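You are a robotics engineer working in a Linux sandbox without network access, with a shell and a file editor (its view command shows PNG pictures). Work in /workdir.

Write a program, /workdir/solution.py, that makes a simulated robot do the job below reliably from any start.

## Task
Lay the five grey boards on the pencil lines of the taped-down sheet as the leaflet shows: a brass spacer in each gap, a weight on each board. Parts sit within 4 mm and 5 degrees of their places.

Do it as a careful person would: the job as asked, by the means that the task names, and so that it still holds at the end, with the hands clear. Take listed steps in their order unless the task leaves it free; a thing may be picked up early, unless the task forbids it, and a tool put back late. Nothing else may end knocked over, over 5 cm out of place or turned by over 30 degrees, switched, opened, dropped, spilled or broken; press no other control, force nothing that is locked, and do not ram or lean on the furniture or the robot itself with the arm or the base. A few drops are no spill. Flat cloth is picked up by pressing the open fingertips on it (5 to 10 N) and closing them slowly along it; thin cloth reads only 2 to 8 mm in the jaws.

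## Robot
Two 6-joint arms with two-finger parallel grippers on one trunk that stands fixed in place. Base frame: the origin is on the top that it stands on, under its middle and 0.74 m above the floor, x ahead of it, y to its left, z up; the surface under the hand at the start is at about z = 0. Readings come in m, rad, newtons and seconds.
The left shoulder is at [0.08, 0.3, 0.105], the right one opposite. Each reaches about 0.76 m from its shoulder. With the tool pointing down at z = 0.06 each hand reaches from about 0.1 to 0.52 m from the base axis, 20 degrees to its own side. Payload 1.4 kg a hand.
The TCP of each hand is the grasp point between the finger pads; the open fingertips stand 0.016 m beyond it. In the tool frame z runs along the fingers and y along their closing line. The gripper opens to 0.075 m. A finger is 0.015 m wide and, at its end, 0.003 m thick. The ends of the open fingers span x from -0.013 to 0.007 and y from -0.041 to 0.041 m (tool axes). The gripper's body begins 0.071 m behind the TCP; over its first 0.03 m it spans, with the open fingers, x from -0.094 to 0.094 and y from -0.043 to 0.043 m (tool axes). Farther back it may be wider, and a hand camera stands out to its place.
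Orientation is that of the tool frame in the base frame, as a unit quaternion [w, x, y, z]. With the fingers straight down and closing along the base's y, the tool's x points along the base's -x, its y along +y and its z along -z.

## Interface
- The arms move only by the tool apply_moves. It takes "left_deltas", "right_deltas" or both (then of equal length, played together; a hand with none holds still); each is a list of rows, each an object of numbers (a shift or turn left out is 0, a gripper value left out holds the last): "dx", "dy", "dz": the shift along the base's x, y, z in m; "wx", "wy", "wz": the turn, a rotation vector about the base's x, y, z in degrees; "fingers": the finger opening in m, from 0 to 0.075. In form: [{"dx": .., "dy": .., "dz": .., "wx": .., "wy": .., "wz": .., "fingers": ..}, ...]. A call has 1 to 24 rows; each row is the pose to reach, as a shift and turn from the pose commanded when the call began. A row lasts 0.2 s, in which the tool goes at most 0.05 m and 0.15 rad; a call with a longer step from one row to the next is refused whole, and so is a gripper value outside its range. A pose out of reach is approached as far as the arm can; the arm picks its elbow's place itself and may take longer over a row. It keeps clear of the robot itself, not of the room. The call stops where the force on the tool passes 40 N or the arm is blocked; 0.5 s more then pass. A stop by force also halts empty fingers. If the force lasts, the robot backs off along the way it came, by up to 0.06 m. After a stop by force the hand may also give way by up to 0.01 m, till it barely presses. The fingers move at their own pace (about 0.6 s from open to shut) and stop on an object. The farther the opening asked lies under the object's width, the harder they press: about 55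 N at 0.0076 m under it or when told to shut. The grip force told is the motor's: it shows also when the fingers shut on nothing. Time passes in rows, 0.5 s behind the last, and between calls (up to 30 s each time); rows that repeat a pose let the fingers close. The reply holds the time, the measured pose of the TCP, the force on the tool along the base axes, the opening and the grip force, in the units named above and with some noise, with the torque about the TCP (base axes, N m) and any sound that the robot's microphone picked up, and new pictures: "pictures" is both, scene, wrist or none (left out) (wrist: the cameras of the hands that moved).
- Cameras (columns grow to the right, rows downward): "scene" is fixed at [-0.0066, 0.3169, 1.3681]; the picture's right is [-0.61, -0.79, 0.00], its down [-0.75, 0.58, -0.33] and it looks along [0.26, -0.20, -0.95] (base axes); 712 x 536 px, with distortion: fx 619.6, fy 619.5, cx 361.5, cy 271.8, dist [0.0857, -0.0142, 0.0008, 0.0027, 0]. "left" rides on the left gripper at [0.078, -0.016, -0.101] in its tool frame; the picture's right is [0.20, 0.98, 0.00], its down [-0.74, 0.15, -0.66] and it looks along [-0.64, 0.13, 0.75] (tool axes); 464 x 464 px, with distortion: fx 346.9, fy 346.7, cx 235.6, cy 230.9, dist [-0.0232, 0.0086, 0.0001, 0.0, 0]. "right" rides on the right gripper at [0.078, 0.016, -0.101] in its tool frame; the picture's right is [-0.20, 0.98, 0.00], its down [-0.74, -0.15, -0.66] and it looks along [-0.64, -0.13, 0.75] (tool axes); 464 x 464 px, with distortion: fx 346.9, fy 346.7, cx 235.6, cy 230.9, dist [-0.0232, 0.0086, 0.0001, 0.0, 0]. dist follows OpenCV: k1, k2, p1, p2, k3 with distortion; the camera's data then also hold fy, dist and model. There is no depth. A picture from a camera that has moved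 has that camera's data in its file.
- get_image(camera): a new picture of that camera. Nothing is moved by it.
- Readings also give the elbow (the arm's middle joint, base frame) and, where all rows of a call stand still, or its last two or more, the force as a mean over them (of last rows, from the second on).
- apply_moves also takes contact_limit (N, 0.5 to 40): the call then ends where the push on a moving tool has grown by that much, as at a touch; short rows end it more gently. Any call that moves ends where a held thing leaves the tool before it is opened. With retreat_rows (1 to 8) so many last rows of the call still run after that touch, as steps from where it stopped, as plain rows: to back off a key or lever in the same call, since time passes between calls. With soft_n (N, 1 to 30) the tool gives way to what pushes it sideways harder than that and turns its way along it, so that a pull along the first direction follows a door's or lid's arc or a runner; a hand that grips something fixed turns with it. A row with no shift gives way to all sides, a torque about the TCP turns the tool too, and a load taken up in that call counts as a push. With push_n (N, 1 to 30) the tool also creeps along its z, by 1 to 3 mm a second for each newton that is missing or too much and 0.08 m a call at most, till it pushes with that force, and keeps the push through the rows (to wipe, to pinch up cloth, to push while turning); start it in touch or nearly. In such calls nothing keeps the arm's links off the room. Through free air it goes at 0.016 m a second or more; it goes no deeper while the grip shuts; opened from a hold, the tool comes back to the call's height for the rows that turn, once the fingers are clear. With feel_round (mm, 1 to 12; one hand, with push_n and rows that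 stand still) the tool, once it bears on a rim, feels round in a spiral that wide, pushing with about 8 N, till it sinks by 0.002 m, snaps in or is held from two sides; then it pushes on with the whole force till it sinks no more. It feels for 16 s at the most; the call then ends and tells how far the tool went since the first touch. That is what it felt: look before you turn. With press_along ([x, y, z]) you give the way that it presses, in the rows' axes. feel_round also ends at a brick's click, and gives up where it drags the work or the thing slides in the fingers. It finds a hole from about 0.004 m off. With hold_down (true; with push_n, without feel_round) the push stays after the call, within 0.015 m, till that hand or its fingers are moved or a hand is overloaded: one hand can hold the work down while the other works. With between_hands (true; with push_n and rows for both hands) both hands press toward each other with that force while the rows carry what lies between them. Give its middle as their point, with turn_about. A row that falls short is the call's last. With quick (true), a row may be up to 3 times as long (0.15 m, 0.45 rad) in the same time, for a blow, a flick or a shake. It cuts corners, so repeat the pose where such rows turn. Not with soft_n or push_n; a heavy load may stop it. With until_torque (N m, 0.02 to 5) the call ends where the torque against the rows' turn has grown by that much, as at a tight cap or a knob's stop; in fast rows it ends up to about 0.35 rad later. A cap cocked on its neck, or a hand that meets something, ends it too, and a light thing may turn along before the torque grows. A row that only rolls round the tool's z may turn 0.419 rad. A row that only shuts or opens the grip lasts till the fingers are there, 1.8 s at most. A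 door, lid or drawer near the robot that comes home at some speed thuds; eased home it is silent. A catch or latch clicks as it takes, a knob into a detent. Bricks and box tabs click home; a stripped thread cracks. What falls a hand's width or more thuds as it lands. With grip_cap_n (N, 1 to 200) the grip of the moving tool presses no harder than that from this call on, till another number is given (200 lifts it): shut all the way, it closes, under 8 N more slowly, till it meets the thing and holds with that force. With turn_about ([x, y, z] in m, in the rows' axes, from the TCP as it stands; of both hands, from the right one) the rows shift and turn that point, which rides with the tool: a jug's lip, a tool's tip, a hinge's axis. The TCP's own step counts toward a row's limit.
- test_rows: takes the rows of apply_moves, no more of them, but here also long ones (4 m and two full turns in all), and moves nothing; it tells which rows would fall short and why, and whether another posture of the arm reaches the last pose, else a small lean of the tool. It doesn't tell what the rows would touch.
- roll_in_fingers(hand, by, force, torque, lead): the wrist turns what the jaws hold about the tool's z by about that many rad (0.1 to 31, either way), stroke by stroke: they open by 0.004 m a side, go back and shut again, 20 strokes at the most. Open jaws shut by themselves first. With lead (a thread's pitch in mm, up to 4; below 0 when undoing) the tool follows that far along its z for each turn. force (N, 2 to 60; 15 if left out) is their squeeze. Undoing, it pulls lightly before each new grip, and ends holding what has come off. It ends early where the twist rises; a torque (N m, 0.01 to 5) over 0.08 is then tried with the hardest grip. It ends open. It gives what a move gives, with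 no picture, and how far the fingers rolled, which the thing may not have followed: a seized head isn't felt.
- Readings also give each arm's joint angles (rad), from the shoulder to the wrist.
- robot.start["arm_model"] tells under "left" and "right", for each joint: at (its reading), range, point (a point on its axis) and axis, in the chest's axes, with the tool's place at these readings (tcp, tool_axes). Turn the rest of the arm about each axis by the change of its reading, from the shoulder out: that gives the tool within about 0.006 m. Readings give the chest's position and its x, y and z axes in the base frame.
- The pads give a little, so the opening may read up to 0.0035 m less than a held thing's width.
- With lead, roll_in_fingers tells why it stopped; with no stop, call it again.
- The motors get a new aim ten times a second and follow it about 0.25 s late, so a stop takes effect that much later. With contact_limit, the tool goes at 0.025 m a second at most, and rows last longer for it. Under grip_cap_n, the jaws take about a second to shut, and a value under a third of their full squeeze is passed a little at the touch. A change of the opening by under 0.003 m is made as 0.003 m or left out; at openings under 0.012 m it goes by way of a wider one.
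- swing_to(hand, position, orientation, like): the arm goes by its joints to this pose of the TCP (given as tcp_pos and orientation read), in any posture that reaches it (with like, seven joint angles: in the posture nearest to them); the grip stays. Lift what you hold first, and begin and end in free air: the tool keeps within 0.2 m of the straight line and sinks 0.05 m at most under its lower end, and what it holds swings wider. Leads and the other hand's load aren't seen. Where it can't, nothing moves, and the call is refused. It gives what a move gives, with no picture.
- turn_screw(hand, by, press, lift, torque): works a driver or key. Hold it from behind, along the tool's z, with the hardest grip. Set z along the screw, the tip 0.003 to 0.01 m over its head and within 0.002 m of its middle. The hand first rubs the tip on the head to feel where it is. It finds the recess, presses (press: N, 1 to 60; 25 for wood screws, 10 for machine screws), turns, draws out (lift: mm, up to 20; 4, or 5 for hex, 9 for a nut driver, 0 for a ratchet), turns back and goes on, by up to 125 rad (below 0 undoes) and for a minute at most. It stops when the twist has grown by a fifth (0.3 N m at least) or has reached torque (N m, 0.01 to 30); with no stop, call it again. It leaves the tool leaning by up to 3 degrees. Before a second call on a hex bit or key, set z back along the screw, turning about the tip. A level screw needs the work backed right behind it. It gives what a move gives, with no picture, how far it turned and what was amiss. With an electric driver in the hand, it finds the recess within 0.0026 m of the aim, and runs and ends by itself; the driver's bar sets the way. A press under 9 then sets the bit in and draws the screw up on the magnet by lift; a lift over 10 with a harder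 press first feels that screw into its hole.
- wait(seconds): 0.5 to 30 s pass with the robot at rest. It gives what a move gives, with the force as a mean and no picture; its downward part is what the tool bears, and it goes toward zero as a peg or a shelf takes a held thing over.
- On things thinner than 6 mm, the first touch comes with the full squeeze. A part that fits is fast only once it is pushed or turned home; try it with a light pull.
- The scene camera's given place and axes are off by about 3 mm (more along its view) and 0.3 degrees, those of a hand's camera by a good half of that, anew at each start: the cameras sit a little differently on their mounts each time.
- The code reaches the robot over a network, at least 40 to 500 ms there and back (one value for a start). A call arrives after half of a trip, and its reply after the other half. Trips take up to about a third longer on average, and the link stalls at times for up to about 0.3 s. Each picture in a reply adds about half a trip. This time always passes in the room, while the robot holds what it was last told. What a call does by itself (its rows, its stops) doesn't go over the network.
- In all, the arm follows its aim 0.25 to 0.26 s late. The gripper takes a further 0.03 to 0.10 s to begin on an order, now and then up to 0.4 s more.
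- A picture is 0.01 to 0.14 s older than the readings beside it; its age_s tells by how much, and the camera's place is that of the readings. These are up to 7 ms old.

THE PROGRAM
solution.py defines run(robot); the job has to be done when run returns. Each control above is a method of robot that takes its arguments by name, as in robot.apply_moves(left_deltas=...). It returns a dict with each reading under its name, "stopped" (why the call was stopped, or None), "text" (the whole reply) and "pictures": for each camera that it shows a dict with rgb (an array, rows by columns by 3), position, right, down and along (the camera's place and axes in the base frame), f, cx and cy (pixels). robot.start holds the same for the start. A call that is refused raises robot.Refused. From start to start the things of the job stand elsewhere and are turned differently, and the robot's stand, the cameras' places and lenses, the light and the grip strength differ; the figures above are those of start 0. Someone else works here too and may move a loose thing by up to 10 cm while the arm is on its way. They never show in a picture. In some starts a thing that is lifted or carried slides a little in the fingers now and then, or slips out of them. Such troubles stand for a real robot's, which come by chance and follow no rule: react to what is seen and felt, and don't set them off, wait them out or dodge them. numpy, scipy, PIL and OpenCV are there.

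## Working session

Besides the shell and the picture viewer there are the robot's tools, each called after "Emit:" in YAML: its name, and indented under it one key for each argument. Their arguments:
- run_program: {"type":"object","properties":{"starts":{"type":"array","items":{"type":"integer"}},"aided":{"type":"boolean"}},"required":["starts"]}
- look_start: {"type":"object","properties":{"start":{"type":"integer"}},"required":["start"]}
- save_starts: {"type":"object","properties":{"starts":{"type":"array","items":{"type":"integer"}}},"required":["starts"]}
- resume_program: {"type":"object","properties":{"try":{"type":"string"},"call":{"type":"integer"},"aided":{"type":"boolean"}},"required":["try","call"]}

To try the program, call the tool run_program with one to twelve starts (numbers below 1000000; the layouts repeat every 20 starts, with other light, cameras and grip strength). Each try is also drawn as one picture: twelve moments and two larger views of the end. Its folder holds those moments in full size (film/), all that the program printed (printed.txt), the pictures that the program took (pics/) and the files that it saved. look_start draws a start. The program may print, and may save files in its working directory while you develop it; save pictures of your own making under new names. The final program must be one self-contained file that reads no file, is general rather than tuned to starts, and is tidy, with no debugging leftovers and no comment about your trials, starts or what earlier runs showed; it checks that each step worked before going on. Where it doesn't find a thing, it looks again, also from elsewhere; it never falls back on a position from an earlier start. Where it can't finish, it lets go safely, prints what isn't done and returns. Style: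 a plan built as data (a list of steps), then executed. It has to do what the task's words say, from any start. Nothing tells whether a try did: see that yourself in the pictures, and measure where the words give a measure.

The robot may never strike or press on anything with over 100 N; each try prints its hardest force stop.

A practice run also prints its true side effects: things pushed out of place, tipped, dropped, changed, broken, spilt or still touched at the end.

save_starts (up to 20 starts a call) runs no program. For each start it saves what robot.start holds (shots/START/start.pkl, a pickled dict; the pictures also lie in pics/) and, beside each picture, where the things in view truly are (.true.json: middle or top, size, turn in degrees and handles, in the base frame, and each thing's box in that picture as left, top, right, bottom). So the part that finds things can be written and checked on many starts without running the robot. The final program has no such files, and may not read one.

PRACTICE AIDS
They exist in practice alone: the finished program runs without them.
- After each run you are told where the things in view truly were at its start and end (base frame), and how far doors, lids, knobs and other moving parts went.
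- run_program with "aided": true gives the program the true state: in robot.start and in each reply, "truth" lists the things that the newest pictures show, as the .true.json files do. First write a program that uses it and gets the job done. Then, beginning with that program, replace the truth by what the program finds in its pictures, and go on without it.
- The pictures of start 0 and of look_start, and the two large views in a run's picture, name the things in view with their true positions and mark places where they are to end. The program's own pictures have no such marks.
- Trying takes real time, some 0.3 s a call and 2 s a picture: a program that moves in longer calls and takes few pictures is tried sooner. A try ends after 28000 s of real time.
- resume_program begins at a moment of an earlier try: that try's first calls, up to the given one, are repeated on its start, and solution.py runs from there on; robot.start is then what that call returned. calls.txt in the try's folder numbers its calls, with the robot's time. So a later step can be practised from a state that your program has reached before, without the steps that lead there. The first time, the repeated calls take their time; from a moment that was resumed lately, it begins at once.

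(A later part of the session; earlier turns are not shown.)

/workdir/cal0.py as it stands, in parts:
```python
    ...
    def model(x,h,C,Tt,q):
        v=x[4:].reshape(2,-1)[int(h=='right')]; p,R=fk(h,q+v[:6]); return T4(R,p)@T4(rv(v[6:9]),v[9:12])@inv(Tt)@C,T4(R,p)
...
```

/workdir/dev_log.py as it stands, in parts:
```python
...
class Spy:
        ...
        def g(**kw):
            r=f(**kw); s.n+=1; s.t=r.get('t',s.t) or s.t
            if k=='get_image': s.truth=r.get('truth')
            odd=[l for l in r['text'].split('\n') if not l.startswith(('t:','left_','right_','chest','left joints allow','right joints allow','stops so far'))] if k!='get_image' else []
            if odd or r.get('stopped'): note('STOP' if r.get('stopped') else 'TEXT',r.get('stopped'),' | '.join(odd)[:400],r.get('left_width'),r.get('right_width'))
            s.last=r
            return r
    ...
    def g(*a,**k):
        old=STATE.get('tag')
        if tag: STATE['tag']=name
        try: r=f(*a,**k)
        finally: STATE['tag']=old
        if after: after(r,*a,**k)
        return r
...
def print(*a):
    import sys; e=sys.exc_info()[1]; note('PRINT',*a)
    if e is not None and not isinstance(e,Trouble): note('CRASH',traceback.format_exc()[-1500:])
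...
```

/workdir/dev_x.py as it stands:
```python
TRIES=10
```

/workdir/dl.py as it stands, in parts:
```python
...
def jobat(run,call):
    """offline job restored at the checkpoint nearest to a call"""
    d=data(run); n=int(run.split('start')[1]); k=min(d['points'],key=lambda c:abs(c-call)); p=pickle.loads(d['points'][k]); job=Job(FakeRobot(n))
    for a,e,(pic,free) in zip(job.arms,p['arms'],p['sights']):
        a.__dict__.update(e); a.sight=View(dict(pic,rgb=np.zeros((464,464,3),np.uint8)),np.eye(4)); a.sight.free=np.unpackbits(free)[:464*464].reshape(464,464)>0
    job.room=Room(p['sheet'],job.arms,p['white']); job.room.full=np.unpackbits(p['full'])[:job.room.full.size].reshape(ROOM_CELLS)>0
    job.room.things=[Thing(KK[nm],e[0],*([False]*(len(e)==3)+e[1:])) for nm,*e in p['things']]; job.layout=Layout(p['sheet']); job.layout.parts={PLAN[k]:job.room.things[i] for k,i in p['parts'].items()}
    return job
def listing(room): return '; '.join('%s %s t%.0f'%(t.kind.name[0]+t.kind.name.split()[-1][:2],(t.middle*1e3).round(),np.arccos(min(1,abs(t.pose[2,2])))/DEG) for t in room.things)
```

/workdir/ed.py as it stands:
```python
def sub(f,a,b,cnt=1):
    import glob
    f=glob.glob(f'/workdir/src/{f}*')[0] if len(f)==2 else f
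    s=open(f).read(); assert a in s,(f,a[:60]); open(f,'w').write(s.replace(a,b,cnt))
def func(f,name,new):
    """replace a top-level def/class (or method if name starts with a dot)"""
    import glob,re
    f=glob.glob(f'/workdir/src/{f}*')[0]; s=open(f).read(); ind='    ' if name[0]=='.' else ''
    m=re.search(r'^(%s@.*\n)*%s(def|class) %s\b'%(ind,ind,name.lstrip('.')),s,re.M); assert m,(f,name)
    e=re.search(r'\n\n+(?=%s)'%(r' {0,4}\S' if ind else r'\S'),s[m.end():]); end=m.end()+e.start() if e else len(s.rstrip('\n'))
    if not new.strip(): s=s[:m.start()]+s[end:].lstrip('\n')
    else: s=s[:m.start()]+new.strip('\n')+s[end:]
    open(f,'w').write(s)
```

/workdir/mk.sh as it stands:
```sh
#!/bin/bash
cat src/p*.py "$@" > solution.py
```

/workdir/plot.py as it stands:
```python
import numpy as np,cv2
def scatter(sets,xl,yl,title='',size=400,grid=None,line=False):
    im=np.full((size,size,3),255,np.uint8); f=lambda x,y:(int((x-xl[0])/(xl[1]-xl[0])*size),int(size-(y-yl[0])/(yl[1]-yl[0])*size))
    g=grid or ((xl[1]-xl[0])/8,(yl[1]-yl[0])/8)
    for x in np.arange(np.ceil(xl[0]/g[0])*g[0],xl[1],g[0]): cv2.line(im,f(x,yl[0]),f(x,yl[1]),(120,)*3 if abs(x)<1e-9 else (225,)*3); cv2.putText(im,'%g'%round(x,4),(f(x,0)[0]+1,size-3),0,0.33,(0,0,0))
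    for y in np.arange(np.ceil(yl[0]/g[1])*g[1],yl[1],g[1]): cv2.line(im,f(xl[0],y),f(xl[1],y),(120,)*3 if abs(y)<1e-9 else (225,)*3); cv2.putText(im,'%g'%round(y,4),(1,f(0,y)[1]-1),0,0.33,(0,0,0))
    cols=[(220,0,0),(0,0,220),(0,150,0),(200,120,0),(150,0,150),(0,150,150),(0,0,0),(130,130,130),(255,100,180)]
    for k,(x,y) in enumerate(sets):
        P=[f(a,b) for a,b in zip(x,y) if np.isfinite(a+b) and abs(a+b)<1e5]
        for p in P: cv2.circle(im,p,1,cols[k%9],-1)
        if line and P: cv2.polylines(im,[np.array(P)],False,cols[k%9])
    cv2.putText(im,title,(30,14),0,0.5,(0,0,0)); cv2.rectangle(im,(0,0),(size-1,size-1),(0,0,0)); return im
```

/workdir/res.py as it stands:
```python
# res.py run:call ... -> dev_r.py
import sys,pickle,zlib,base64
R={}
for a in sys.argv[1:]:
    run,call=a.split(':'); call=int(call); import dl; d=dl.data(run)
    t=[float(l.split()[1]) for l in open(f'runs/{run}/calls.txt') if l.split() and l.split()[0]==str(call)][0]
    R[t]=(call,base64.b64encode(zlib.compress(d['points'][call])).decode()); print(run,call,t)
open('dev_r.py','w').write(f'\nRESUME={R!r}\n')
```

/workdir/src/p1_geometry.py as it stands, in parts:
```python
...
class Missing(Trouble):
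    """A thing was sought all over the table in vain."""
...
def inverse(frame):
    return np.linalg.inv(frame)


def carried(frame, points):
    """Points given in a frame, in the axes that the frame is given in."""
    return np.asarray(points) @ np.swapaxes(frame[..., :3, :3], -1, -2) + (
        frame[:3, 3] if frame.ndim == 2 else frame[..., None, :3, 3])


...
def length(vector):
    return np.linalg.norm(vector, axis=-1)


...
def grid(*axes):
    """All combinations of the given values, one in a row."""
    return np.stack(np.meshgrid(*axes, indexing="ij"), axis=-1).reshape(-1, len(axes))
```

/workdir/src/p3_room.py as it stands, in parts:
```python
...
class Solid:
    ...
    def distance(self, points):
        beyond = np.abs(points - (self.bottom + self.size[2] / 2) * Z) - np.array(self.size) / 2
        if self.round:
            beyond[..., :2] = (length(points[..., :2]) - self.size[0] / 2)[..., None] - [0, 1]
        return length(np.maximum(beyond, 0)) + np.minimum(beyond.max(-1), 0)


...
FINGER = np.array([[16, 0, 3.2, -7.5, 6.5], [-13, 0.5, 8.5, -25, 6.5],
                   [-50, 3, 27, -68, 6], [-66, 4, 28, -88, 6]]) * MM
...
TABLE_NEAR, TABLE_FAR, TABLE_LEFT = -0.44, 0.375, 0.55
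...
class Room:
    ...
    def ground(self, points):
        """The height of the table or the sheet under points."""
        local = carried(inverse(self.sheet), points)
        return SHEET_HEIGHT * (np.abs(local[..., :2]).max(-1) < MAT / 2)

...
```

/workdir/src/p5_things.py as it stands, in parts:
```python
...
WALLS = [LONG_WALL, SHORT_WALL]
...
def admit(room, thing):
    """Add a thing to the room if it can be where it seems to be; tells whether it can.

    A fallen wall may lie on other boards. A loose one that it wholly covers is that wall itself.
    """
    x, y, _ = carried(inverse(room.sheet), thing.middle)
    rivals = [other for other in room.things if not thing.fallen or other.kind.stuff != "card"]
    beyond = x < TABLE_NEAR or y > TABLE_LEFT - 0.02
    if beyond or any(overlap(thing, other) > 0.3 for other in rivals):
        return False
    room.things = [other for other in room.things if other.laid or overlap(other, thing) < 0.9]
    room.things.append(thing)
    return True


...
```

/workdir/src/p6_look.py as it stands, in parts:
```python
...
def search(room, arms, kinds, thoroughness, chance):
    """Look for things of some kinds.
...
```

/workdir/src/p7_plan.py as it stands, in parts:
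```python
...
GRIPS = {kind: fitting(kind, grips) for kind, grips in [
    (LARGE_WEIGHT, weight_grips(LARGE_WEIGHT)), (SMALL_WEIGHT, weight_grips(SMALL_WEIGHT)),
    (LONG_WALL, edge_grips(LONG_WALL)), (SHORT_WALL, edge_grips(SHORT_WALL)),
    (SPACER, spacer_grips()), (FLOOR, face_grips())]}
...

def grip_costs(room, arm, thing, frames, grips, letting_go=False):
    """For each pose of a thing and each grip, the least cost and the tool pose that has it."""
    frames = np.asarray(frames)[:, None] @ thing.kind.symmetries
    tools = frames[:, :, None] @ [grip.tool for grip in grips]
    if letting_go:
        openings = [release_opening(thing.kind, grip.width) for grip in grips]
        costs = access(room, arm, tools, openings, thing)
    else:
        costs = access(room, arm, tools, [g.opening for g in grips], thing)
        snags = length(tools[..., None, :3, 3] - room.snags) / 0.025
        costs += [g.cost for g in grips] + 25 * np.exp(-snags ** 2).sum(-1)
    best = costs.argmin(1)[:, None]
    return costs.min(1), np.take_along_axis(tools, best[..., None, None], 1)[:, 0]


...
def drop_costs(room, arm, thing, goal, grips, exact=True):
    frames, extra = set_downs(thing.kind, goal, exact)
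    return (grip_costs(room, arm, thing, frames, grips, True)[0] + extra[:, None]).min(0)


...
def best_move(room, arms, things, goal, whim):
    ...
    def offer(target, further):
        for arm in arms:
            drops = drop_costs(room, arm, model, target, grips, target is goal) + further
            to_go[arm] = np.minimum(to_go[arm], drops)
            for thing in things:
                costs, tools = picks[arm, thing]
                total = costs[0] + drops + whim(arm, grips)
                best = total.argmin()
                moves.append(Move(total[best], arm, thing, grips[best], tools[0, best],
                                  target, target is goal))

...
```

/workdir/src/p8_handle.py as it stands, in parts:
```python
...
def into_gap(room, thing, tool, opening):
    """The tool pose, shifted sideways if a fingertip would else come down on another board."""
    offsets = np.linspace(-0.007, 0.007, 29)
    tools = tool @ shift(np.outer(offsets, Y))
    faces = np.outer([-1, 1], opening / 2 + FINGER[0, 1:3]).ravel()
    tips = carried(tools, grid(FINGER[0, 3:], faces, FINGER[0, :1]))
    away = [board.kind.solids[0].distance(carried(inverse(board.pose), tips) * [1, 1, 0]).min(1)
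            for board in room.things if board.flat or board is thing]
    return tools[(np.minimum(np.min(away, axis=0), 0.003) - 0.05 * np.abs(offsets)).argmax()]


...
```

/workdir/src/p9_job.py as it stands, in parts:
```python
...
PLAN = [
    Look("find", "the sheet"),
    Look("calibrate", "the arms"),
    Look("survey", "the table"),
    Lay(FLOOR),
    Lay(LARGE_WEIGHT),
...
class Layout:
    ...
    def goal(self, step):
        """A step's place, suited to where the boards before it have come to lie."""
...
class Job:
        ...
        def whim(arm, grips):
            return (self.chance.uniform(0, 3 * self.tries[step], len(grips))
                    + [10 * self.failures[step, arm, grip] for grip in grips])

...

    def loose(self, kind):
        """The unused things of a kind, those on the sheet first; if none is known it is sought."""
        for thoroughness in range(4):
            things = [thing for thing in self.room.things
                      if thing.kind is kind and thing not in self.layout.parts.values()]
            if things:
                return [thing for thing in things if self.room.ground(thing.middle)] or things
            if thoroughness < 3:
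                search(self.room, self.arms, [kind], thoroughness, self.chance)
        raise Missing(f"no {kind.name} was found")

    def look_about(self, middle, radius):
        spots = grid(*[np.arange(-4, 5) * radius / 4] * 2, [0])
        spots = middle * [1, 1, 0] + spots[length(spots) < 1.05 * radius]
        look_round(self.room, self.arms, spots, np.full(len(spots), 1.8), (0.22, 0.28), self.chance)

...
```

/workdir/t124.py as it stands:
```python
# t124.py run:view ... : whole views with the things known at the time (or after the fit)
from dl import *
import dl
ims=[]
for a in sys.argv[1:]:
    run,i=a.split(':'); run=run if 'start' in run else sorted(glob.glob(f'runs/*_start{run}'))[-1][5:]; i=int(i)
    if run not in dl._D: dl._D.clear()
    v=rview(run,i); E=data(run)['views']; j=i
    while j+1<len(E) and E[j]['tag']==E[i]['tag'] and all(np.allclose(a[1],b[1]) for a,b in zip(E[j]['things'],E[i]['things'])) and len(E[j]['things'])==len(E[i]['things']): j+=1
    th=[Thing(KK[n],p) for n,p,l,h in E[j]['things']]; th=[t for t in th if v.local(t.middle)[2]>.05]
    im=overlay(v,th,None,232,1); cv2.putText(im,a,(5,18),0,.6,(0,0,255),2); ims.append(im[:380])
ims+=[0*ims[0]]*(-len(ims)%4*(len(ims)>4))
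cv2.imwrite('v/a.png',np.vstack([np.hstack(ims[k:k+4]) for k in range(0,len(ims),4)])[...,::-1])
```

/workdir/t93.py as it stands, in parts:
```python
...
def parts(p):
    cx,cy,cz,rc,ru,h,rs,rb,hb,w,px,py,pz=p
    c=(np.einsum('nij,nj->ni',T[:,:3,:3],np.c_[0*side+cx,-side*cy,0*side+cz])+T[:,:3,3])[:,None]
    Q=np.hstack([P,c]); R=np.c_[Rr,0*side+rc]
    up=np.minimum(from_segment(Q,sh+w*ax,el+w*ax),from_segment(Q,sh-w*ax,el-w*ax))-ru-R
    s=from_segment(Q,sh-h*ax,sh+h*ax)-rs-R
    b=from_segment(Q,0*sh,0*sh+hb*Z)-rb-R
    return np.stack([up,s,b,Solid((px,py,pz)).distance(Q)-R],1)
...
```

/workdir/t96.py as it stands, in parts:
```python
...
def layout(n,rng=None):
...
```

View /workdir/v/a.png

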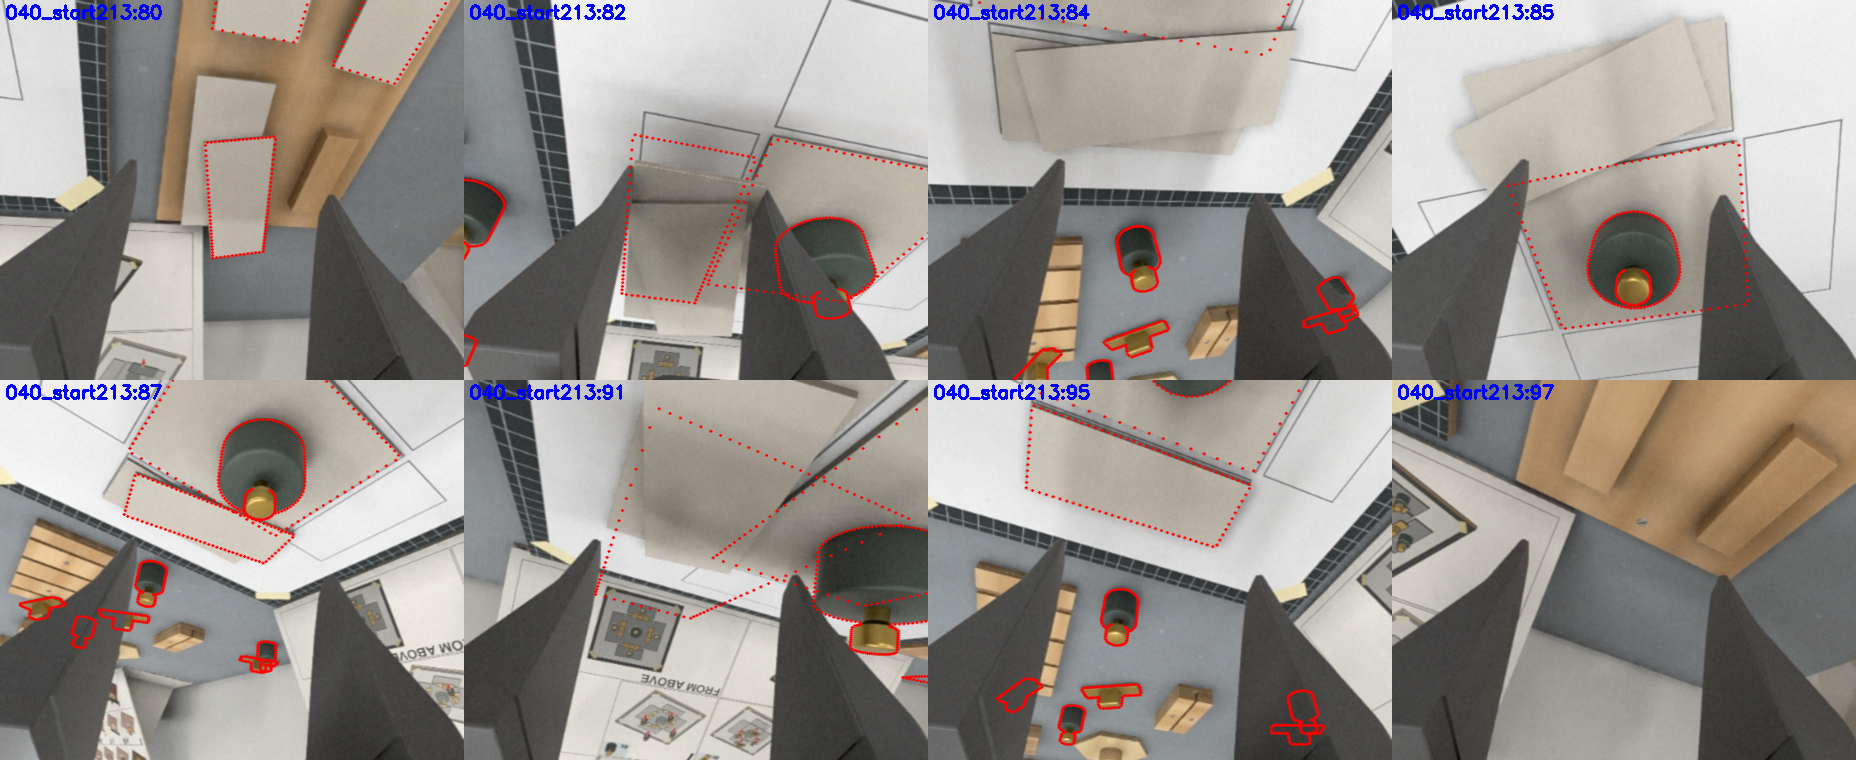

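```bash
cd /workdir && cat t131.py; sed -n 1,125p src/p4_view.py
```

```text
# t131.py RUN view.. : card mask with found edges of a failed/any fit
from dl import *
run=sys.argv[1]; d=data(run); ims=[]
for i in map(int,sys.argv[2:]):
    f=next(f for f in d['fits'] if i in f[2]); th=Thing(KK[f[1]],f[4]); v=rview(run,i)
    z=3; half=130; c=v.project(th.middle); x0,y0=(c-half).round()
    A=np.array([[z,0,(-x0+.5)*z-.5],[0,z,(-y0+.5)*z-.5]]); base=show(v).copy(); m=v.stuff[th.kind.stuff]
    base[m]=(base[m]*[1,.85,.7]).astype(np.uint8); base[~v.free]//=2
    im=cv2.warpAffine(base,A,(2*half*z,)*2,flags=cv2.INTER_NEAREST)
    for st,rows in outline(v,th.kind,th.pose).items():
        px=v.project(rows[:,:3]); mi,fo,se=seek_edges(v,st,px,rows[:,3:],2,by_face(th.kind,th.pose))
        print(i,'found',fo[se].mean().round(2),'seen',se.mean().round(2),'miss',np.percentile(mi[fo],[10,50,90]))
        for u,n,a,b,s in zip(px,rows[:,3:],mi,fo,se):
            q=lambda u:tuple(np.rint((u@A[:,:2].T+A[:,2])*16).astype(int))
            cv2.circle(im,q(u),20,(255,0,0) if s else (90,90,90),-1,cv2.LINE_AA,4)
            if b: cv2.circle(im,q(u+a*n),20,(0,0,255),-1,cv2.LINE_AA,4)
    ims.append(im)
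cv2.imwrite('v/a.png',np.hstack(ims)[...,::-1])
# ---------------------------------------------------------------- pictures

BLOWN = 248  # a pixel's value above this may have been cut off
TABLE_TONE = np.array([0.508, 0.53, 0.546])  # the table's colour against the paper's


def sample(image, pixels):
    """Values of an image at fractional pixel positions (column, row)."""
    where = [pixels[..., 1], pixels[..., 0]]
    if image.ndim == 3:
        return np.stack([sample(image[..., i], pixels) for i in range(image.shape[2])], -1)
    return ndimage.map_coordinates(image, where, order=1, mode="nearest", output=np.float32)


def balanced(rgb, white):
    """Colours against the paper's; a channel that is blown out is made up from the others."""
    blown, rgb = rgb > BLOWN, rgb.astype(np.float32) / np.float32(white)
    rgb = np.where(blown, rgb.max(2, keepdims=True), rgb)
    red, green, blue = np.moveaxis(rgb, 2, 0)
    rgb[..., 0] = np.maximum(red, blown[..., 0] * np.minimum(2 * green - blue, 1.09 * green))
    return rgb


def materials(rgb, on_mat):
    """Which pixels show which material, judged by their colour against the paper's.

    Off the mat, card has to be told from the leaflet, which is nearly as warm.
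    """
    red, green, blue = np.moveaxis(np.log(cv2.GaussianBlur(rgb, (0, 0), 1.1) + 0.02), 2, 0)
    warm, tint = red - blue, green - (red + blue) / 2
    brass = tint > np.maximum(0.125, 0.035 + 0.15 * warm)
    iron = (tint > 0.038) & (warm < np.interp(green, [-1.5, -1], [0.45, 0.15])) & (green < -0.8)
    card = (warm > np.where(on_mat, 0.07, 0.092)) & (warm < 0.27) & (np.abs(tint - 0.015) < 0.03)
    return {"brass": brass & ~iron, "iron": iron, "card": card, "wood": (warm > 0.35) & ~brass,
            "table": (warm < -0.025) & (tint < 0.035) & (green > -1.15)}


def disc(radius):
    return cv2.getStructuringElement(cv2.MORPH_ELLIPSE, (2 * radius + 1,) * 2)


def seams(shade):
    """The pixels along thin dark lines, as where one board lies on another."""
    dips = cv2.morphologyEx(cv2.GaussianBlur(shade, (0, 0), 0.8), cv2.MORPH_BLACKHAT, disc(3))
    labels = ndimage.label(dips > 0.022, np.ones((3, 3)))[0]
    return ndimage.binary_dilation((labels > 0) & (np.bincount(labels.ravel())[labels] > 12))


class View:
    """A picture with the true pose of its camera, which may be off by about `doubt`.

    `free` marks the pixels that are not blocked, at first by the hulls of the hand.
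    """

    def __init__(self, picture, camera, white=None, hand=(), doubt=2 * MM, mat=()):
        self.picture, self.camera, self.doubt = picture, camera, doubt
        rgb = balanced(picture["rgb"], BLOWN if white is None else white)
        self.smooth = cv2.GaussianBlur(rgb, (0, 0), 0.6)
        self.shade = np.log(cv2.GaussianBlur(rgb.mean(2), (0, 0), 0.7) + 0.02)
        self.stuff = materials(rgb, self.shadow(mat))
        self.stuff["card"] &= ~seams(self.shade)
        self.glare = picture["rgb"][..., :2].min(2) > BLOWN
        self.free = np.pad(~self.shadow(hand, 4)[2:-2, 2:-2], 2)

    def but(self, **changes):
        view = copy.copy(self)
        view.__dict__.update(changes)
        return view

    def past(self, things):
        """The view without what these things cover."""
        hulls = [hull for thing in things for hull in thing.hulls()]
        return self.but(free=self.free & ~self.shadow(hulls, 3))

    @property
    def place(self):
        return self.camera[:3, 3]

    def pixels_for(self, size, point):
        return size * self.picture["f"] / length(point - self.place)

    def local(self, points):
        return (points - self.place) @ self.camera[:3, :3]

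    def project(self, points):
        local, lens = self.local(points), self.picture
        x, y = np.moveaxis(np.clip(local[..., :2] / np.maximum(local[..., 2:], 1e-4), -2, 2), -1, 0)
        k1, k2, p1, p2, k3 = lens["dist"]
        r2 = np.minimum(x * x + y * y, 1.5)
        scale = 1 + r2 * (k1 + r2 * (k2 + r2 * k3))
        return np.stack([
            (x * scale + 2 * p1 * x * y + p2 * (r2 + 2 * x * x)) * lens["f"] + lens["cx"],
            (y * scale + 2 * p2 * x * y + p1 * (r2 + 2 * y * y)) * lens["fy"] + lens["cy"]], -1)

    def slopes(self, points, normals, pivot):
        """How far points move along picture directions as their thing turns and shifts."""
        local = self.local(points)
        inward = -(normals * local[:, :2]).sum(1) / local[:, 2]
        pull = np.c_[normals, inward] * self.picture["f"] / local[:, 2:] @ self.camera[:3, :3].T
        return np.hstack([np.cross(points - pivot, pull), pull])

    def shadow(self, hulls, grow=0):
        """The pixels that convex hulls cover."""
        mask = np.zeros(self.shade.shape, np.uint8)
        for hull in hulls:
            if self.local(hull)[:, 2].max() > 0:
                outline = cv2.convexHull(self.project(hull).astype(np.float32))
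                cv2.fillConvexPoly(mask, np.rint(outline * 16).astype(np.int32), 1, shift=4)
        return (cv2.dilate if grow > 0 else cv2.erode)(mask, disc(abs(grow))) > 0

    @staticmethod
    def on(mask, pixels):
        """A mask's values at pixel positions; outside the picture, those of its rim."""
        column, row = np.moveaxis(np.rint(pixels).astype(int), -1, 0)
        return mask[np.clip(row, 0, mask.shape[0] - 1), np.clip(column, 0, mask.shape[1] - 1)]

    def shows(self, points, mask=True):
        """Whether points lie on free pixels, or on those free pixels that a mask marks."""
        return self.on(self.free & mask, self.project(points))


def hand_view(arm, mat=()):
    picture = arm.robot.get_image(camera=arm.name)["pictures"][arm.name]
    arm.note(camera_pose(picture) @ inverse(arm.nominal_mount))
    tool, reach = arm.tool, arm.side * (arm.width / 2 + np.array([-0.034, 0.03]))
```

```bash
cd /workdir && export OMP_NUM_THREADS=1 && python - <<'E'
from dl import *
job=jobat('040_start213',107); print(listing(job.room))
job=jobat('040_start213',247); print(listing(job.room))
E
python ev.py 040_start211 190 260 150 | cut -c1-330;  python ev.py 040_start209 455 730 150 | cut -c1-400; sed -n 59,260p src/p6_look.py
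```

```text
swe [396.  54.  13.] t0; lwe [493.  39.  12.] t0; swe [160. 152.  13.] t0; swe [ 387. -175.   13.] t1; swe [643. -30.  14.] t0; ssp [ 106. -100.    7.] t0; ssp [ 422. -100.    7.] t1; ssp [ 317. -128.   16.] t0; ssp [ 691. -105.    8.] t2; swa [320. 497.  22.] t0; lwa [466. 502.  23.] t0; swa [329. 582.  22.] t0; lwa [477. 581.  23.] t0; fbo [ 514. -102.   61.] t90; fbo [-61. 266.  61.] t90
swe [396.  54.  13.] t0; lwe [374. 258.  27.] t0; swe [160. 152.  13.] t0; swe [ 387. -175.   13.] t1; swe [643. -30.  14.] t0; ssp [ 106. -100.    7.] t0; ssp [ 422. -100.    7.] t1; ssp [ 317. -128.   16.] t0; ssp [ 691. -105.    8.] t2; swa [320. 497.  22.] t0; lwa [466. 501.  23.] t0; swa [329. 582.  22.] t0; fbo [372. 259.  13.] t1; fbo [-61. 266.  61.] t90; lwa [504. 523.  25.] t0
 stock14
192 lowaR: Lc15t20w50 l71(.70,3mm,0°) w49.2 p73(.70,1mm,1°) p74(.61,1mm,1°) put l75(.78,1mm,1°) => 0.73 [-1.2 0.7 0.4] [-1.2 -0.5 0.1] stock14 !PRINT fallen long wall [484.4 593.7 21.3] t0
230 lowaL: Lc13t20w50 l83(.65,2mm,0°) w49.2 p85(.83,1mm,0°) p86(.64,1mm,0°) put l87(.86,2mm,0°) => 0.40 [-1.6 -0.4 -0.2] [-0.3 0.1 0.0]
252 shwaF: Lc38t0w50 l89(.94,2mm,0°)
 l139(.90,1mm,1°) => 0.55 [0.4 2.2 0.3] [0.1 -0.3 0.1] l141(.88,0mm,10°) => 0.25 [0.2 0.3 -0.5] [5.1 0.2 0.0]
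462 smweF: Lc2t30w18 l143(.88,1mm,3°) w16.8 <474 STOP stopped in row 6 (left hand): the held thing left the tool; the commanded pose is now the measured one stopped in row 6 (left hand): the held thi> !the left arm stopped short (stopped in row 6 (left hand): the held thi stock12
486 smweF: Lc3t38w18 l149(.80,1mm,0°) w16.9 p151(.72,1mm,1°) p152(.72,1mm,1°) put l153(.83,2mm,1°) => 0.46 [1.8 0.3 -0.1] [0.4 0.1 0.3]
511 smweL: Rc3t30w18 l155(.92,1mm,2°) w16.9 p157(.82,1mm,0°) p158(.84,1mm,1°) put l159(.88,2mm,3°) => 0.45 [-1.0 -1.5 -0.2] [0.0 -0.1 -2.5] stock13
546 smweR: Lc30t30w29> l165(.75,1mm,1°) w28.7 p167(.37,1mm,1°) p168(.39,0mm,0°) put
567 smweR: Rc9t45w18 l169(.79,1mm,1°) w16.9 p171(.49,1mm,0°) p171(.58,5mm,6°) p171(.56,2mm,3°) p172(.44,0mm,0°) put l173(.75,3mm,3°) => 0.82 [-3.3 0.1 -0.1] [0.6 0.0 -3.0]
593 smweR: Rc3t38w18 l175(.90,1mm,2°) w16.9 p177(.66,1mm,0°) p178(.68,0mm,0°) put l179(.79,1mm,1°) => 0.20 [-0.3 0.9 -0.1] [0.8 -0.1 0.0] stock13 stock14
670 smweN: Rc62t36w18 l205(.19,3mm,1°) !the small weight is not where it was thought to be stock14 l211(.88,0mm,1°) => 0.40 [1.6 -0.4 0.4] [3.6 -0.5 -0.0] l213(.88,0mm,2°) => 0.15 [-0.3 0.8 0.7] [0.1 0.2 0.6] l215(.91,0mm,7°) => 0.44 [0.3 0.3 -0.0] [-2.2 -0.2 0.3]
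699 smweN: Rc26t30w18 l217(.66,3mm,1°) w16.9 p219(.60,1mm,1°) p220(.60,1mm,1°) put l221(.76,2mm,1°) => 0.48 [1.0 -1.7 0.0] [-0.5 0.2 1.3]
722 REVIEW
def survey(room, arm, spots, needs, distances, chance):
    """Views that show spots from several sides, as often as each needs; `needs` is used up."""
    targets = chance.choice(len(spots), 90, p=needs / needs.sum())
    targets = spots[targets] + chance.normal(0, 0.015, (90, 3)) * [1, 1, 0]
    bearings = (-45, -20, 5, 30) + chance.uniform(0, 15, 4)
    joints = gazes(arm, targets, distances, bearings, (18, 32, 46, 58))
    cameras = arm.tool_at(joints) @ arm.mount()
    rays = spots + 0.02 * Z - cameras[:, None, :3, 3]
    sight = arm.sight.shows(rays @ cameras[:, :3, :3])
    rays, away = unit(rays), length(rays)
    worth = sight * np.minimum(distances[-1] / away, 1) ** 2 * np.clip(-1.5 * rays[..., 2], 0, 1)
    views = []
    for _ in range(9 * bool(len(joints))):
        gains = np.minimum(worth, needs).sum(1)
        best = np.argsort(-gains)[:60]
        gains = gains[best] / (1 + room.risk(arm, joints[best], WIDEST, margin=0.04) / 3)
        if gains.max() < 2:
            break
        chosen = best[gains.argmax()]
        try:
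            travel(room, arm, joints[chosen], WIDEST)
        except NoWay:
            worth[length(joints - joints[chosen]) < 0.3] = 0
            continue
        views.append(hand_view(arm, room.mat))
        carve(room, views[-1])
        needs -= np.minimum(worth[chosen], needs)
        worth *= np.minimum(length(rays - rays[chosen]) / 0.35, 1) ** (worth[chosen] > 0)
    return views


def look_round(room, arms, spots, needs, distances, chance):
    """Survey spots, each with the nearer arm, and take stock of what is there."""
    away = np.array([length(spots - arm.foot[:3, 3]) + 0.08 * arm.side for arm in arms])
    views = []
    for index, arm in enumerate(arms):
        own = needs * (away.argmin(0) == index)
        for _ in range(3):
            if own.sum() > 0.15 * min(needs.sum(), 50):
                park(room, arms[1 - index])
                views += survey(room, arm, spots, own, distances, chance)
    take_stock(room, views, spots[needs > 0])


def search(room, arms, kinds, thoroughness, chance):
    """Look for things of some kinds.

    With growing thoroughness: where the scene camera shows their like (0), also where it does
    not show the table (1), or all over (2).
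    """
    for arm in arms:
        park(room, arm)
    scene = scene_view(arms, room.white)
    carve(room, scene)
    scene = scene.past(room.things)
    spots = carried(room.sheet, grid(np.arange(TABLE_NEAR + 0.02, TABLE_FAR - 0.01, 0.03),
                                     np.arange(TABLE_LEFT - 0.04, -0.75, -0.03), [-SHEET_HEIGHT]))
    away = np.min([length(spots - arm.foot[:3, 3]) for arm in arms], axis=0)
    spots = spots[(away > 0.08) & (away < 0.72) & (spots[:, 0] > -0.08) & (spots[:, 1] > -0.62)]
    patches = spots[:, None] + grid(*[np.linspace(-0.018, 0.018, 7)] * 2, [0.02])
    stuffs = np.any([scene.stuff[kind.stuff] for kind in kinds], axis=0)
    likely = scene.shows(patches, stuffs).mean(1) > 0.08
    hidden = scene.shows(patches, scene.stuff["table"]).mean(1) < 0.7
    needs = np.where(likely, 1.8, 0.8 * np.maximum(thoroughness + hidden - 1, 0))
    if needs.any():
        look_round(room, arms, spots, needs, (0.26, 0.33), chance)


def sight(room, arm):
    """A view from the hand, and the pose that takes true places to those the arm reckons with.

    Over the sheet, the pencil lines and the laid boards tell where the camera truly is.
    """
    view = hand_view(arm, room.mat)
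    paper = view.shadow([carried(room.sheet, rectangle(PAPER, PAPER))], 3)
    paper &= ~view.shadow([thing.hulls()[0] for thing in room.things if thing.flat], -3)
    view.stuff["brass"] |= view.glare & ~paper
    if not room.ground(arm.tool[:3, 3]) and not view.shows(room.sheet[:3, 3]):
        return view.but(doubt=0.7 * MM), np.eye(4)
    bare = view.past(room.things)
    boards = [(thing, *unblocked(room, [view], thing))
              for thing in room.things if thing.laid and thing.flat]

    def measure(sheet, radius):
        pixels = max(view.pixels_for(radius, arm.tool[:3, 3]), 2.0)
        parts = [line_misses(bare, sheet, round(pixels))]
        for board, own in boards:
            frame = sheet @ inverse(room.sheet) @ board.pose
            parts.append(outline_misses(own, board.kind, frame, round(pixels), sheet[:3, 3])[:3])
        slopes, misses, found = (np.concatenate(column) for column in zip(*parts))
        return slopes, misses, trusted(misses, found, pixels)

    radii = np.array([3.5, 3, 2, 1.5, 0, 0, 0]) * MM
    sheet = refine(room.sheet, measure, [0.3 * DEG] * 3 + [1.5 * MM] * 3, radii)[0]
    drift = sheet @ inverse(room.sheet)
    return view.but(camera=inverse(drift) @ view.camera, doubt=0.25 * MM), drift


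def two_sides(arm, thing, joints, costs, apart):
    """Of postures with their costs, two that show a thing from different sides; the better last."""
    cameras = arm.tool_at(joints) @ arm.mount()
    rays = unit(thing.middle - cameras[:, :3, 3])
    shown = arm.sight.shows(carried(inverse(cameras), balls_on(thing.hulls())[:, :3])).mean(1)
    facing = np.abs(rays @ thing.pose[:3, 2]) if thing.kind.stuff == "card" else 1
    costs = costs + 15 * (1 - shown) + 40 * np.maximum(0.45 - facing, 0)
    best = costs[0].argmin()
    other = (costs[-1] + 40 * np.maximum(apart - length(rays - rays[best]), 0)).argmin()
    return costs[0, best], joints[[other, best]]


def close_ups(room, arm, thing, tool):
    """Two postures that show a thing; the second is so near a tool pose that it errs alike."""
    back, tilt, swing = grid((0.03, 0.055, 0.08, 0.11), np.arange(-24, 37, 12) * DEG,
                             np.arange(-24, 25, 12) * DEG).T
    out = unit((thing.middle - arm.foot[:3, 3]) * [1, 1, 0])
    rotations = turn(np.outer(tilt, np.cross(out, Z)) + np.outer(swing, out))
    joints, slack = arm.solve(turned(tool @ shift(np.outer(-back, Z)), tool[:3, 3], rotations))
    costs = room.risk(arm, joints, WIDEST) + TOUCH * (slack < 0.04) + 6 * np.hypot(tilt, swing)
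    return two_sides(arm, thing, joints, costs + np.outer([50, 10], back), 0.3)[1]


def overlooks(room, arm, thing, lean):
    """A cost and two postures that show a thing steeply; `lean` biases the way they look."""
    joints = gazes(arm, [thing.middle], (0.19, 0.23), range(-60, 61, 20), range(8, 60, 10),
                   (-30, 0, 30))
    if not len(joints):
        return np.inf, joints
    rays = unit(thing.middle - (arm.tool_at(joints) @ arm.mount())[:, :3, 3])
    sight_lines = thing.middle - rays[:, None] * [[0.03], [0.045], [0.06]]
    hidden = room.clearance(sight_lines, thing).min(1) < 0.005
    costs = (room.risk(arm, joints, WIDEST) + 5 * hidden + 20 * (1 + rays @ (Z + lean))
             + length(joints - arm.joints))
    return two_sides(arm, thing, joints, costs[None], 0.5)


def locate(room, arm, thing, postures, reach=0.015, height=0.004):
    """Measure a thing closely from some postures; gives the drift of the last look.

    A thing that is not there is struck from the room.
    """
    views, thing.laid = [], False
    for joints in postures:
        travel(room, arm, joints, WIDEST)
        view, drift = sight(room, arm)
        views.append(view)
    views[-1].doubt = 0.1 * MM
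    frame, borne = fit(thing, unblocked(room, views, thing), rest_spread(thing, height), reach)
    if borne < 0.5:
        room.things.remove(thing)
        raise Trouble(f"the {thing.kind.name} is not where it was thought to be")
    thing.pose, thing.measured = frame, True
    return drift
```

```bash
cd /workdir && export OMP_NUM_THREADS=1 && python - <<'E'
from ed import *
func('p9','.loose','''    def loose(self, kind):
        """The unused things of a kind that are next in turn; if none is known it is sought.

        What has fallen comes first, for it may lie on the others, and then what is on the sheet.
        """
        for thoroughness in range(4):
            ranks = {thing: (thing.fallen, self.room.ground(thing.middle))
                     for thing in self.room.things
                     if thing.kind is kind and thing not in self.layout.parts.values()}
            if ranks:
                return [thing for thing in ranks if ranks[thing] == max(ranks.values())]
            if thoroughness < 3:
                search(self.room, self.arms, [kind], thoroughness, self.chance)
        raise Missing(f"no {kind.name} was found")
''')
sub('p5','''    x, y, _ = carried(inverse(room.sheet), thing.middle)''','''    x, y, z = carried(inverse(room.sheet), thing.middle)''')
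sub('p5','beyond = x < TABLE_NEAR or','beyond = x < TABLE_NEAR + z or')
E
python res.py 040_start213:247; ./mk.sh dev_log.py dev_r.py dev_x.py; python -c "import solution"; awk 'length>100' src/*.py; grep -n "def loose" -A18 src/p9_job.py
```

```text
040_start213 247 607.7
269:    def loose(self, kind):
270-        """The unused things of a kind that are next in turn; if none is known it is sought.
271-
272-        What has fallen comes first, for it may lie on the others, and then what is on the sheet.
273-        """
274-        for thoroughness in range(4):
275-            ranks = {thing: (thing.fallen, self.room.ground(thing.middle))
276-                     for thing in self.room.things
277-                     if thing.kind is kind and thing not in self.layout.parts.values()}
278-            if ranks:
279-                return [thing for thing in ranks if ranks[thing] == max(ranks.values())]
280-            if thoroughness < 3:
281-                search(self.room, self.arms, [kind], thoroughness, self.chance)
282-        raise Missing(f"no {kind.name} was found")
283-
284-    def look_about(self, middle, radius):
285-        spots = grid(*[np.arange(-4, 5) * radius / 4] * 2, [0])
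286-        spots = middle * [1, 1, 0] + spots[length(spots) < 1.05 * radius]
287-        look_round(self.room, self.arms, spots, np.full(len(spots), 1.8), (0.22, 0.28), self.chance)
```

Emit:
resume_program:
  try: "040_start213"
  call: 247
  aided: true

```text
start 213: the program ran to its end; ended at 1915 s after 494 calls; force stops 0; side effects: none; picture: runs/041_start213/film.png
truly, at the start (base frame, m): grey floor board middle [0.515, -0.1, 0.061], turned 0.0 degrees; long wall board middle [0.478, 0.583, 0.021], turned -93.0 degrees; long wall board middle [0.467, 0.503, 0.021], turned -88.0 degrees; short wall board middle [0.33, 0.584, 0.021], turned -94.0 degrees; short wall board middle [0.321, 0.499, 0.021], turned -87.0 degrees; brass spacer middle [0.693, -0.102, 0.012], turned -66.0 degrees; brass spacer middle [0.106, -0.099, 0.012], turned -34.0 degrees; brass spacer middle [0.422, -0.098, 0.012], turned -61.0 degrees; brass spacer middle [0.317, -0.127, 0.021], turned -26.0 degrees; large iron weight middle [0.492, 0.04, 0.022], turned 157.0 degrees; small iron weight middle [0.395, 0.056, 0.022], turned 139.0 degrees; small iron weight middle [0.16, 0.153, 0.022], turned -180.0 degrees; small iron weight middle [0.643, -0.027, 0.022], turned 41.0 degrees; small iron weight middle [0.388, -0.173, 0.022], turned -172.0 degrees; six-sided bottom board middle [0.33, -0.275, 0.059], turned -180.0 degrees; pressing pad middle [0.465, -0.275, 0.015], turned -90.0 degrees
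truly, at the end (base frame, m): grey floor board middle [0.373, 0.26, 0.013], turned -90.0 degrees; long wall board middle [0.373, 0.172, 0.016], turned 89.0 degrees; long wall board middle [0.337, 0.157, 0.013], turned -94.0 degrees; short wall board middle [0.33, 0.584, 0.021], turned -94.0 degrees; short wall board middle [0.321, 0.499, 0.021], turned -87.0 degrees; brass spacer middle [0.693, -0.102, 0.012], turned -66.0 degrees; brass spacer middle [0.106, -0.099, 0.012], turned -34.0 degrees; brass spacer middle [0.422, -0.098, 0.012], turned -61.0 degrees; brass spacer middle [0.317, -0.127, 0.021], turned -26.0 degrees; large iron weight middle [0.375, 0.259, 0.036], turned 152.0 degrees; small iron weight middle [0.395, 0.056, 0.022], turned 139.0 degrees; small iron weight middle [0.16, 0.153, 0.022], turned -180.0 degrees; small iron weight middle [0.643, -0.027, 0.022], turned 41.0 degrees; small iron weight middle [0.388, -0.173, 0.022], turned -172.0 degrees; small wall board middle [0.31, -0.415, 0.029], turned -90.0 degrees; small wall board middle [0.346, -0.415, 0.029], turned -90.0 degrees
```

```bash
cd /workdir && export OMP_NUM_THREADS=1 && python ev.py 041_start213 0 1000 150 | cut -c1-400 | head -20; python t124.py 041_start213:0 041_start213:1 041_start213:2 041_start213:3 041_start213:4 041_start213:5 041_start213:7 041_start213:9
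```

```text
247 lowaR: Lc36t30w50 l0(.92,1mm,0°) w50.2 p2(.55,1mm,1°) p3(.52,1mm,1°) put l4(.81,3mm,3°) => 0.48 [1.1 -2.3 0.6] [-1.0 -0.1 2.4]
269 lowaR: l6(.90,2mm,0°) pushL[100]t4 l8(.82,1mm,1°) => 0.77 [-3.0 -2.3 0.7] [-1.2 -0.1 -0.0]
286 lowaR: l10(.87,2mm,0°) pushL[-100]t20 l12(.76,4mm,1°) => 0.92 [3.4 -3.1 0.5] [-0.4 -0.8 -0.2]
303 lowaR: l14(.91,2mm,0°) pushL[100]t0 l16(.73,1mm,2°) => 0.29 [0.5 -2.7 0.4] [-2.3 -0.3 -0.5]
320 lowaR: Lc26t20w50 l18(.88,3mm,0°) w10.7 p20(.01,0mm,0°) p21(.26,0mm,1°) put l22(.87,7mm,1°) => 1.33 [-3.4 -5.8 0.8] [0.5 0.3 -0.3]
341 lowaR: l24(.71,2mm,0°) pushL[-100]t20 l26(.70,3mm,1°) => 1.51 [3.0 -6.9 0.0] [1.3 -0.2 -0.3]
356 lowaR: Lc30t10w50 l28(.85,4mm,3°) w49.5 p30(.35,0mm,1°) p31(.78,2mm,2°) put l32(.81,2mm,1°) => 0.78 [2.2 0.5 0.7] [0.2 0.7 -0.2]
377 lowaL: Lc14t30w50 l34(.02,5mm,2°) !the long wall is not where it was thought to be stock14 stock14 stock14 stock13 !no long wall was found stock13 stock13 stock13 stock13 !no long wall was found !too many tries to lay long wall (left). !lay long wall (right), lay long wall (left), lay short wall (far), lay END 193 views
```

View /workdir/v/a.png

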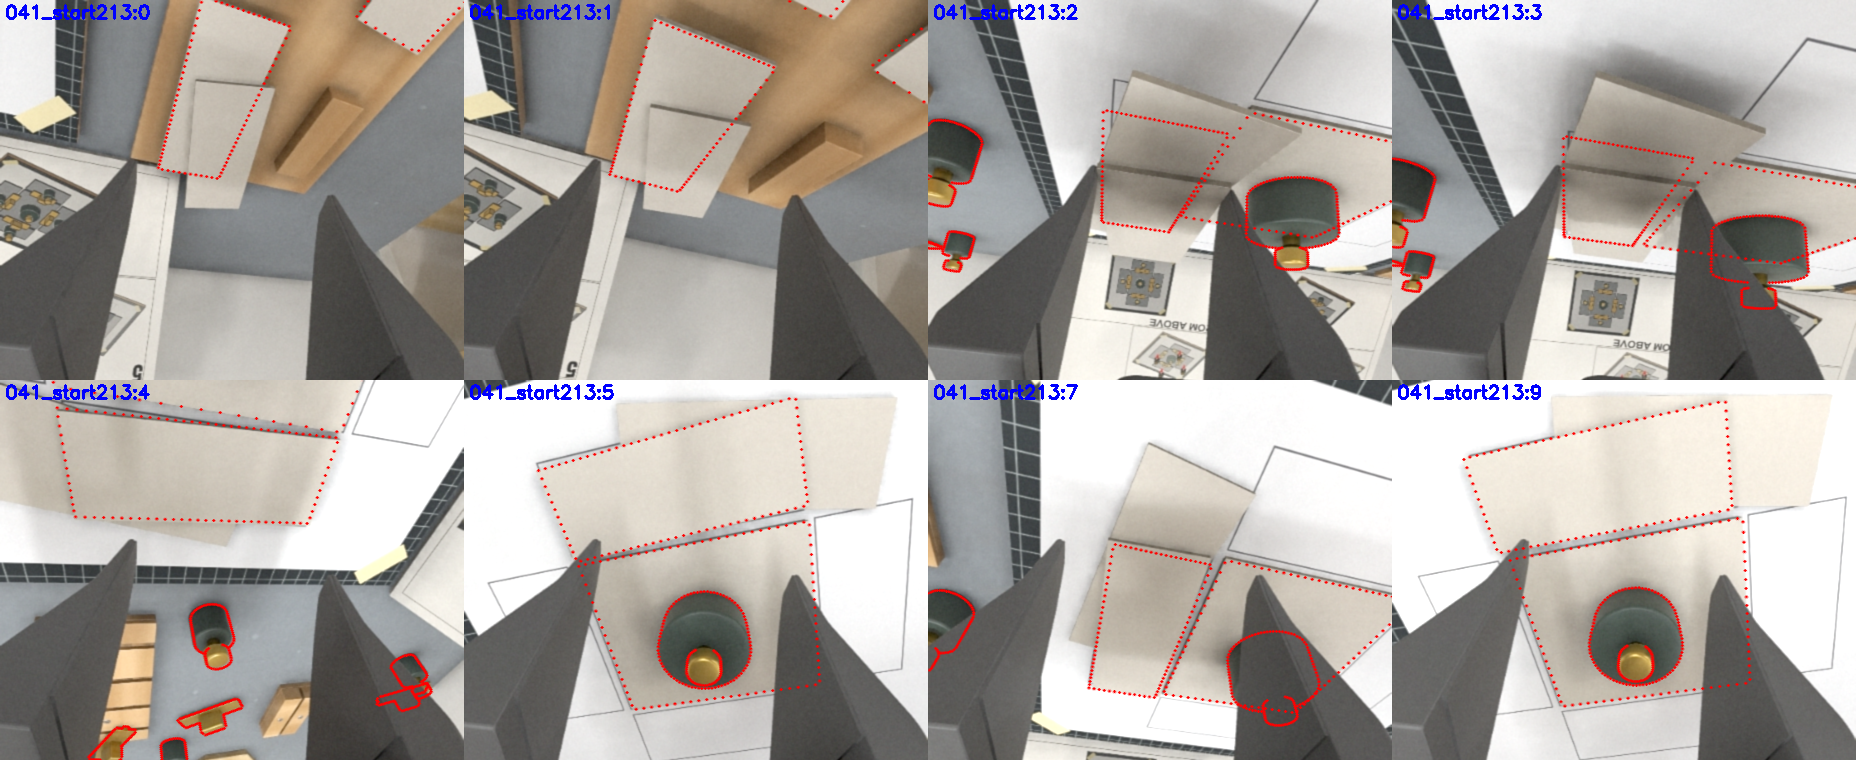

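```bash
cd /workdir && export OMP_NUM_THREADS=1 && python - <<'E'
from ed import *
sub('p7','''def grip_costs(room''','''def beside(board, points):
    """How far points are from a board, seen square to its face."""
    return board.kind.solids[0].distance(carried(inverse(board.pose), points) * [1, 1, 0])


def snag_costs(room, thing, tools):
    """Costs for gripping where that has failed before, or where another wall would be caught."""
    snags = length(tools[..., None, :3, 3] - room.snags) / 0.025
    jaws = carried(tools, grid(FINGER[0, 3:], np.linspace(-0.033, 0.033, 5), FINGER[0, :1]))
    caught = [beside(wall, jaws).min(-1) < 0.004
              for wall in room.things if wall is not thing and {wall.kind, thing.kind} <= {*WALLS}]
    return 25 * np.exp(-snags ** 2).sum(-1) + 60 * sum(caught)


def grip_costs(room''')
sub('p7','''        snags = length(tools[..., None, :3, 3] - room.snags) / 0.025
        costs += [g.cost for g in grips] + 25 * np.exp(-snags ** 2).sum(-1)
''','''        costs += [g.cost for g in grips] + snag_costs(room, thing, tools)
''')
sub('p8','''    away = [board.kind.solids[0].distance(carried(inverse(board.pose), tips) * [1, 1, 0]).min(1)
            for board in room.things if board.flat or board is thing]
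''','''    away = [beside(board, tips).min(1) for board in room.things if board.flat or board is thing]
''')
sub('p7','''                total = costs[0] + drops + whim(arm, grips)
''','''                total = costs[0] + drops + whim(arm, grips)
                if model.kind in WALLS:  # those at the front of the rack go first
                    total += 300 * length(thing.middle - goal[:3, 3])
''')
E
cat > t152.py <<'E'
from dl import *
job=jobat('040_start213',247); st=PLAN[5]; th=job.loose(st.kind); print(listing(type('R',(),dict(things=th))))
G=GRIPS[st.kind]; c,T=grip_costs(job.room,job.arms[0],th[0],[th[0].pose],G); dr=drop_costs(job.room,job.arms[0],th[0],job.layout.goal(st),G)
for i in np.argsort(c[0]+dr)[:8]: print(c[0,i].round(),dr[i].round(),snag_costs(job.room,th[0],T[0,i]),(T[0,i][:3,3]*1e3).round(),T[0,i][:3,2])
E
python t152.py; awk 'length>100' src/*.py
```

```text
lwa [504. 523.  25.] t0
37.0 8.0 0.0 [546. 534.  37.] [ 0.63  0.15 -0.76]
42.0 8.0 0.0 [549. 534.  38.] [ 0.49  0.12 -0.86]
49.0 10.0 0.0 [547. 539.  38.] [ 0.49  0.12 -0.86]
58.0 5.0 0.0 [550. 529.  38.] [ 0.49  0.12 -0.86]
33.0 39.0 0.0 [548. 536.  31.] [ 0.54 -0.08 -0.84]
84.0 12.0 60.0 [446. 509.  37.] [ 0.49  0.12 -0.86]
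86.0 11.0 60.0 [482. 518.  37.] [ 0.49  0.12 -0.86]
86.0 11.0 60.0 [485. 519.  38.] [ 0.34  0.08 -0.94]
```

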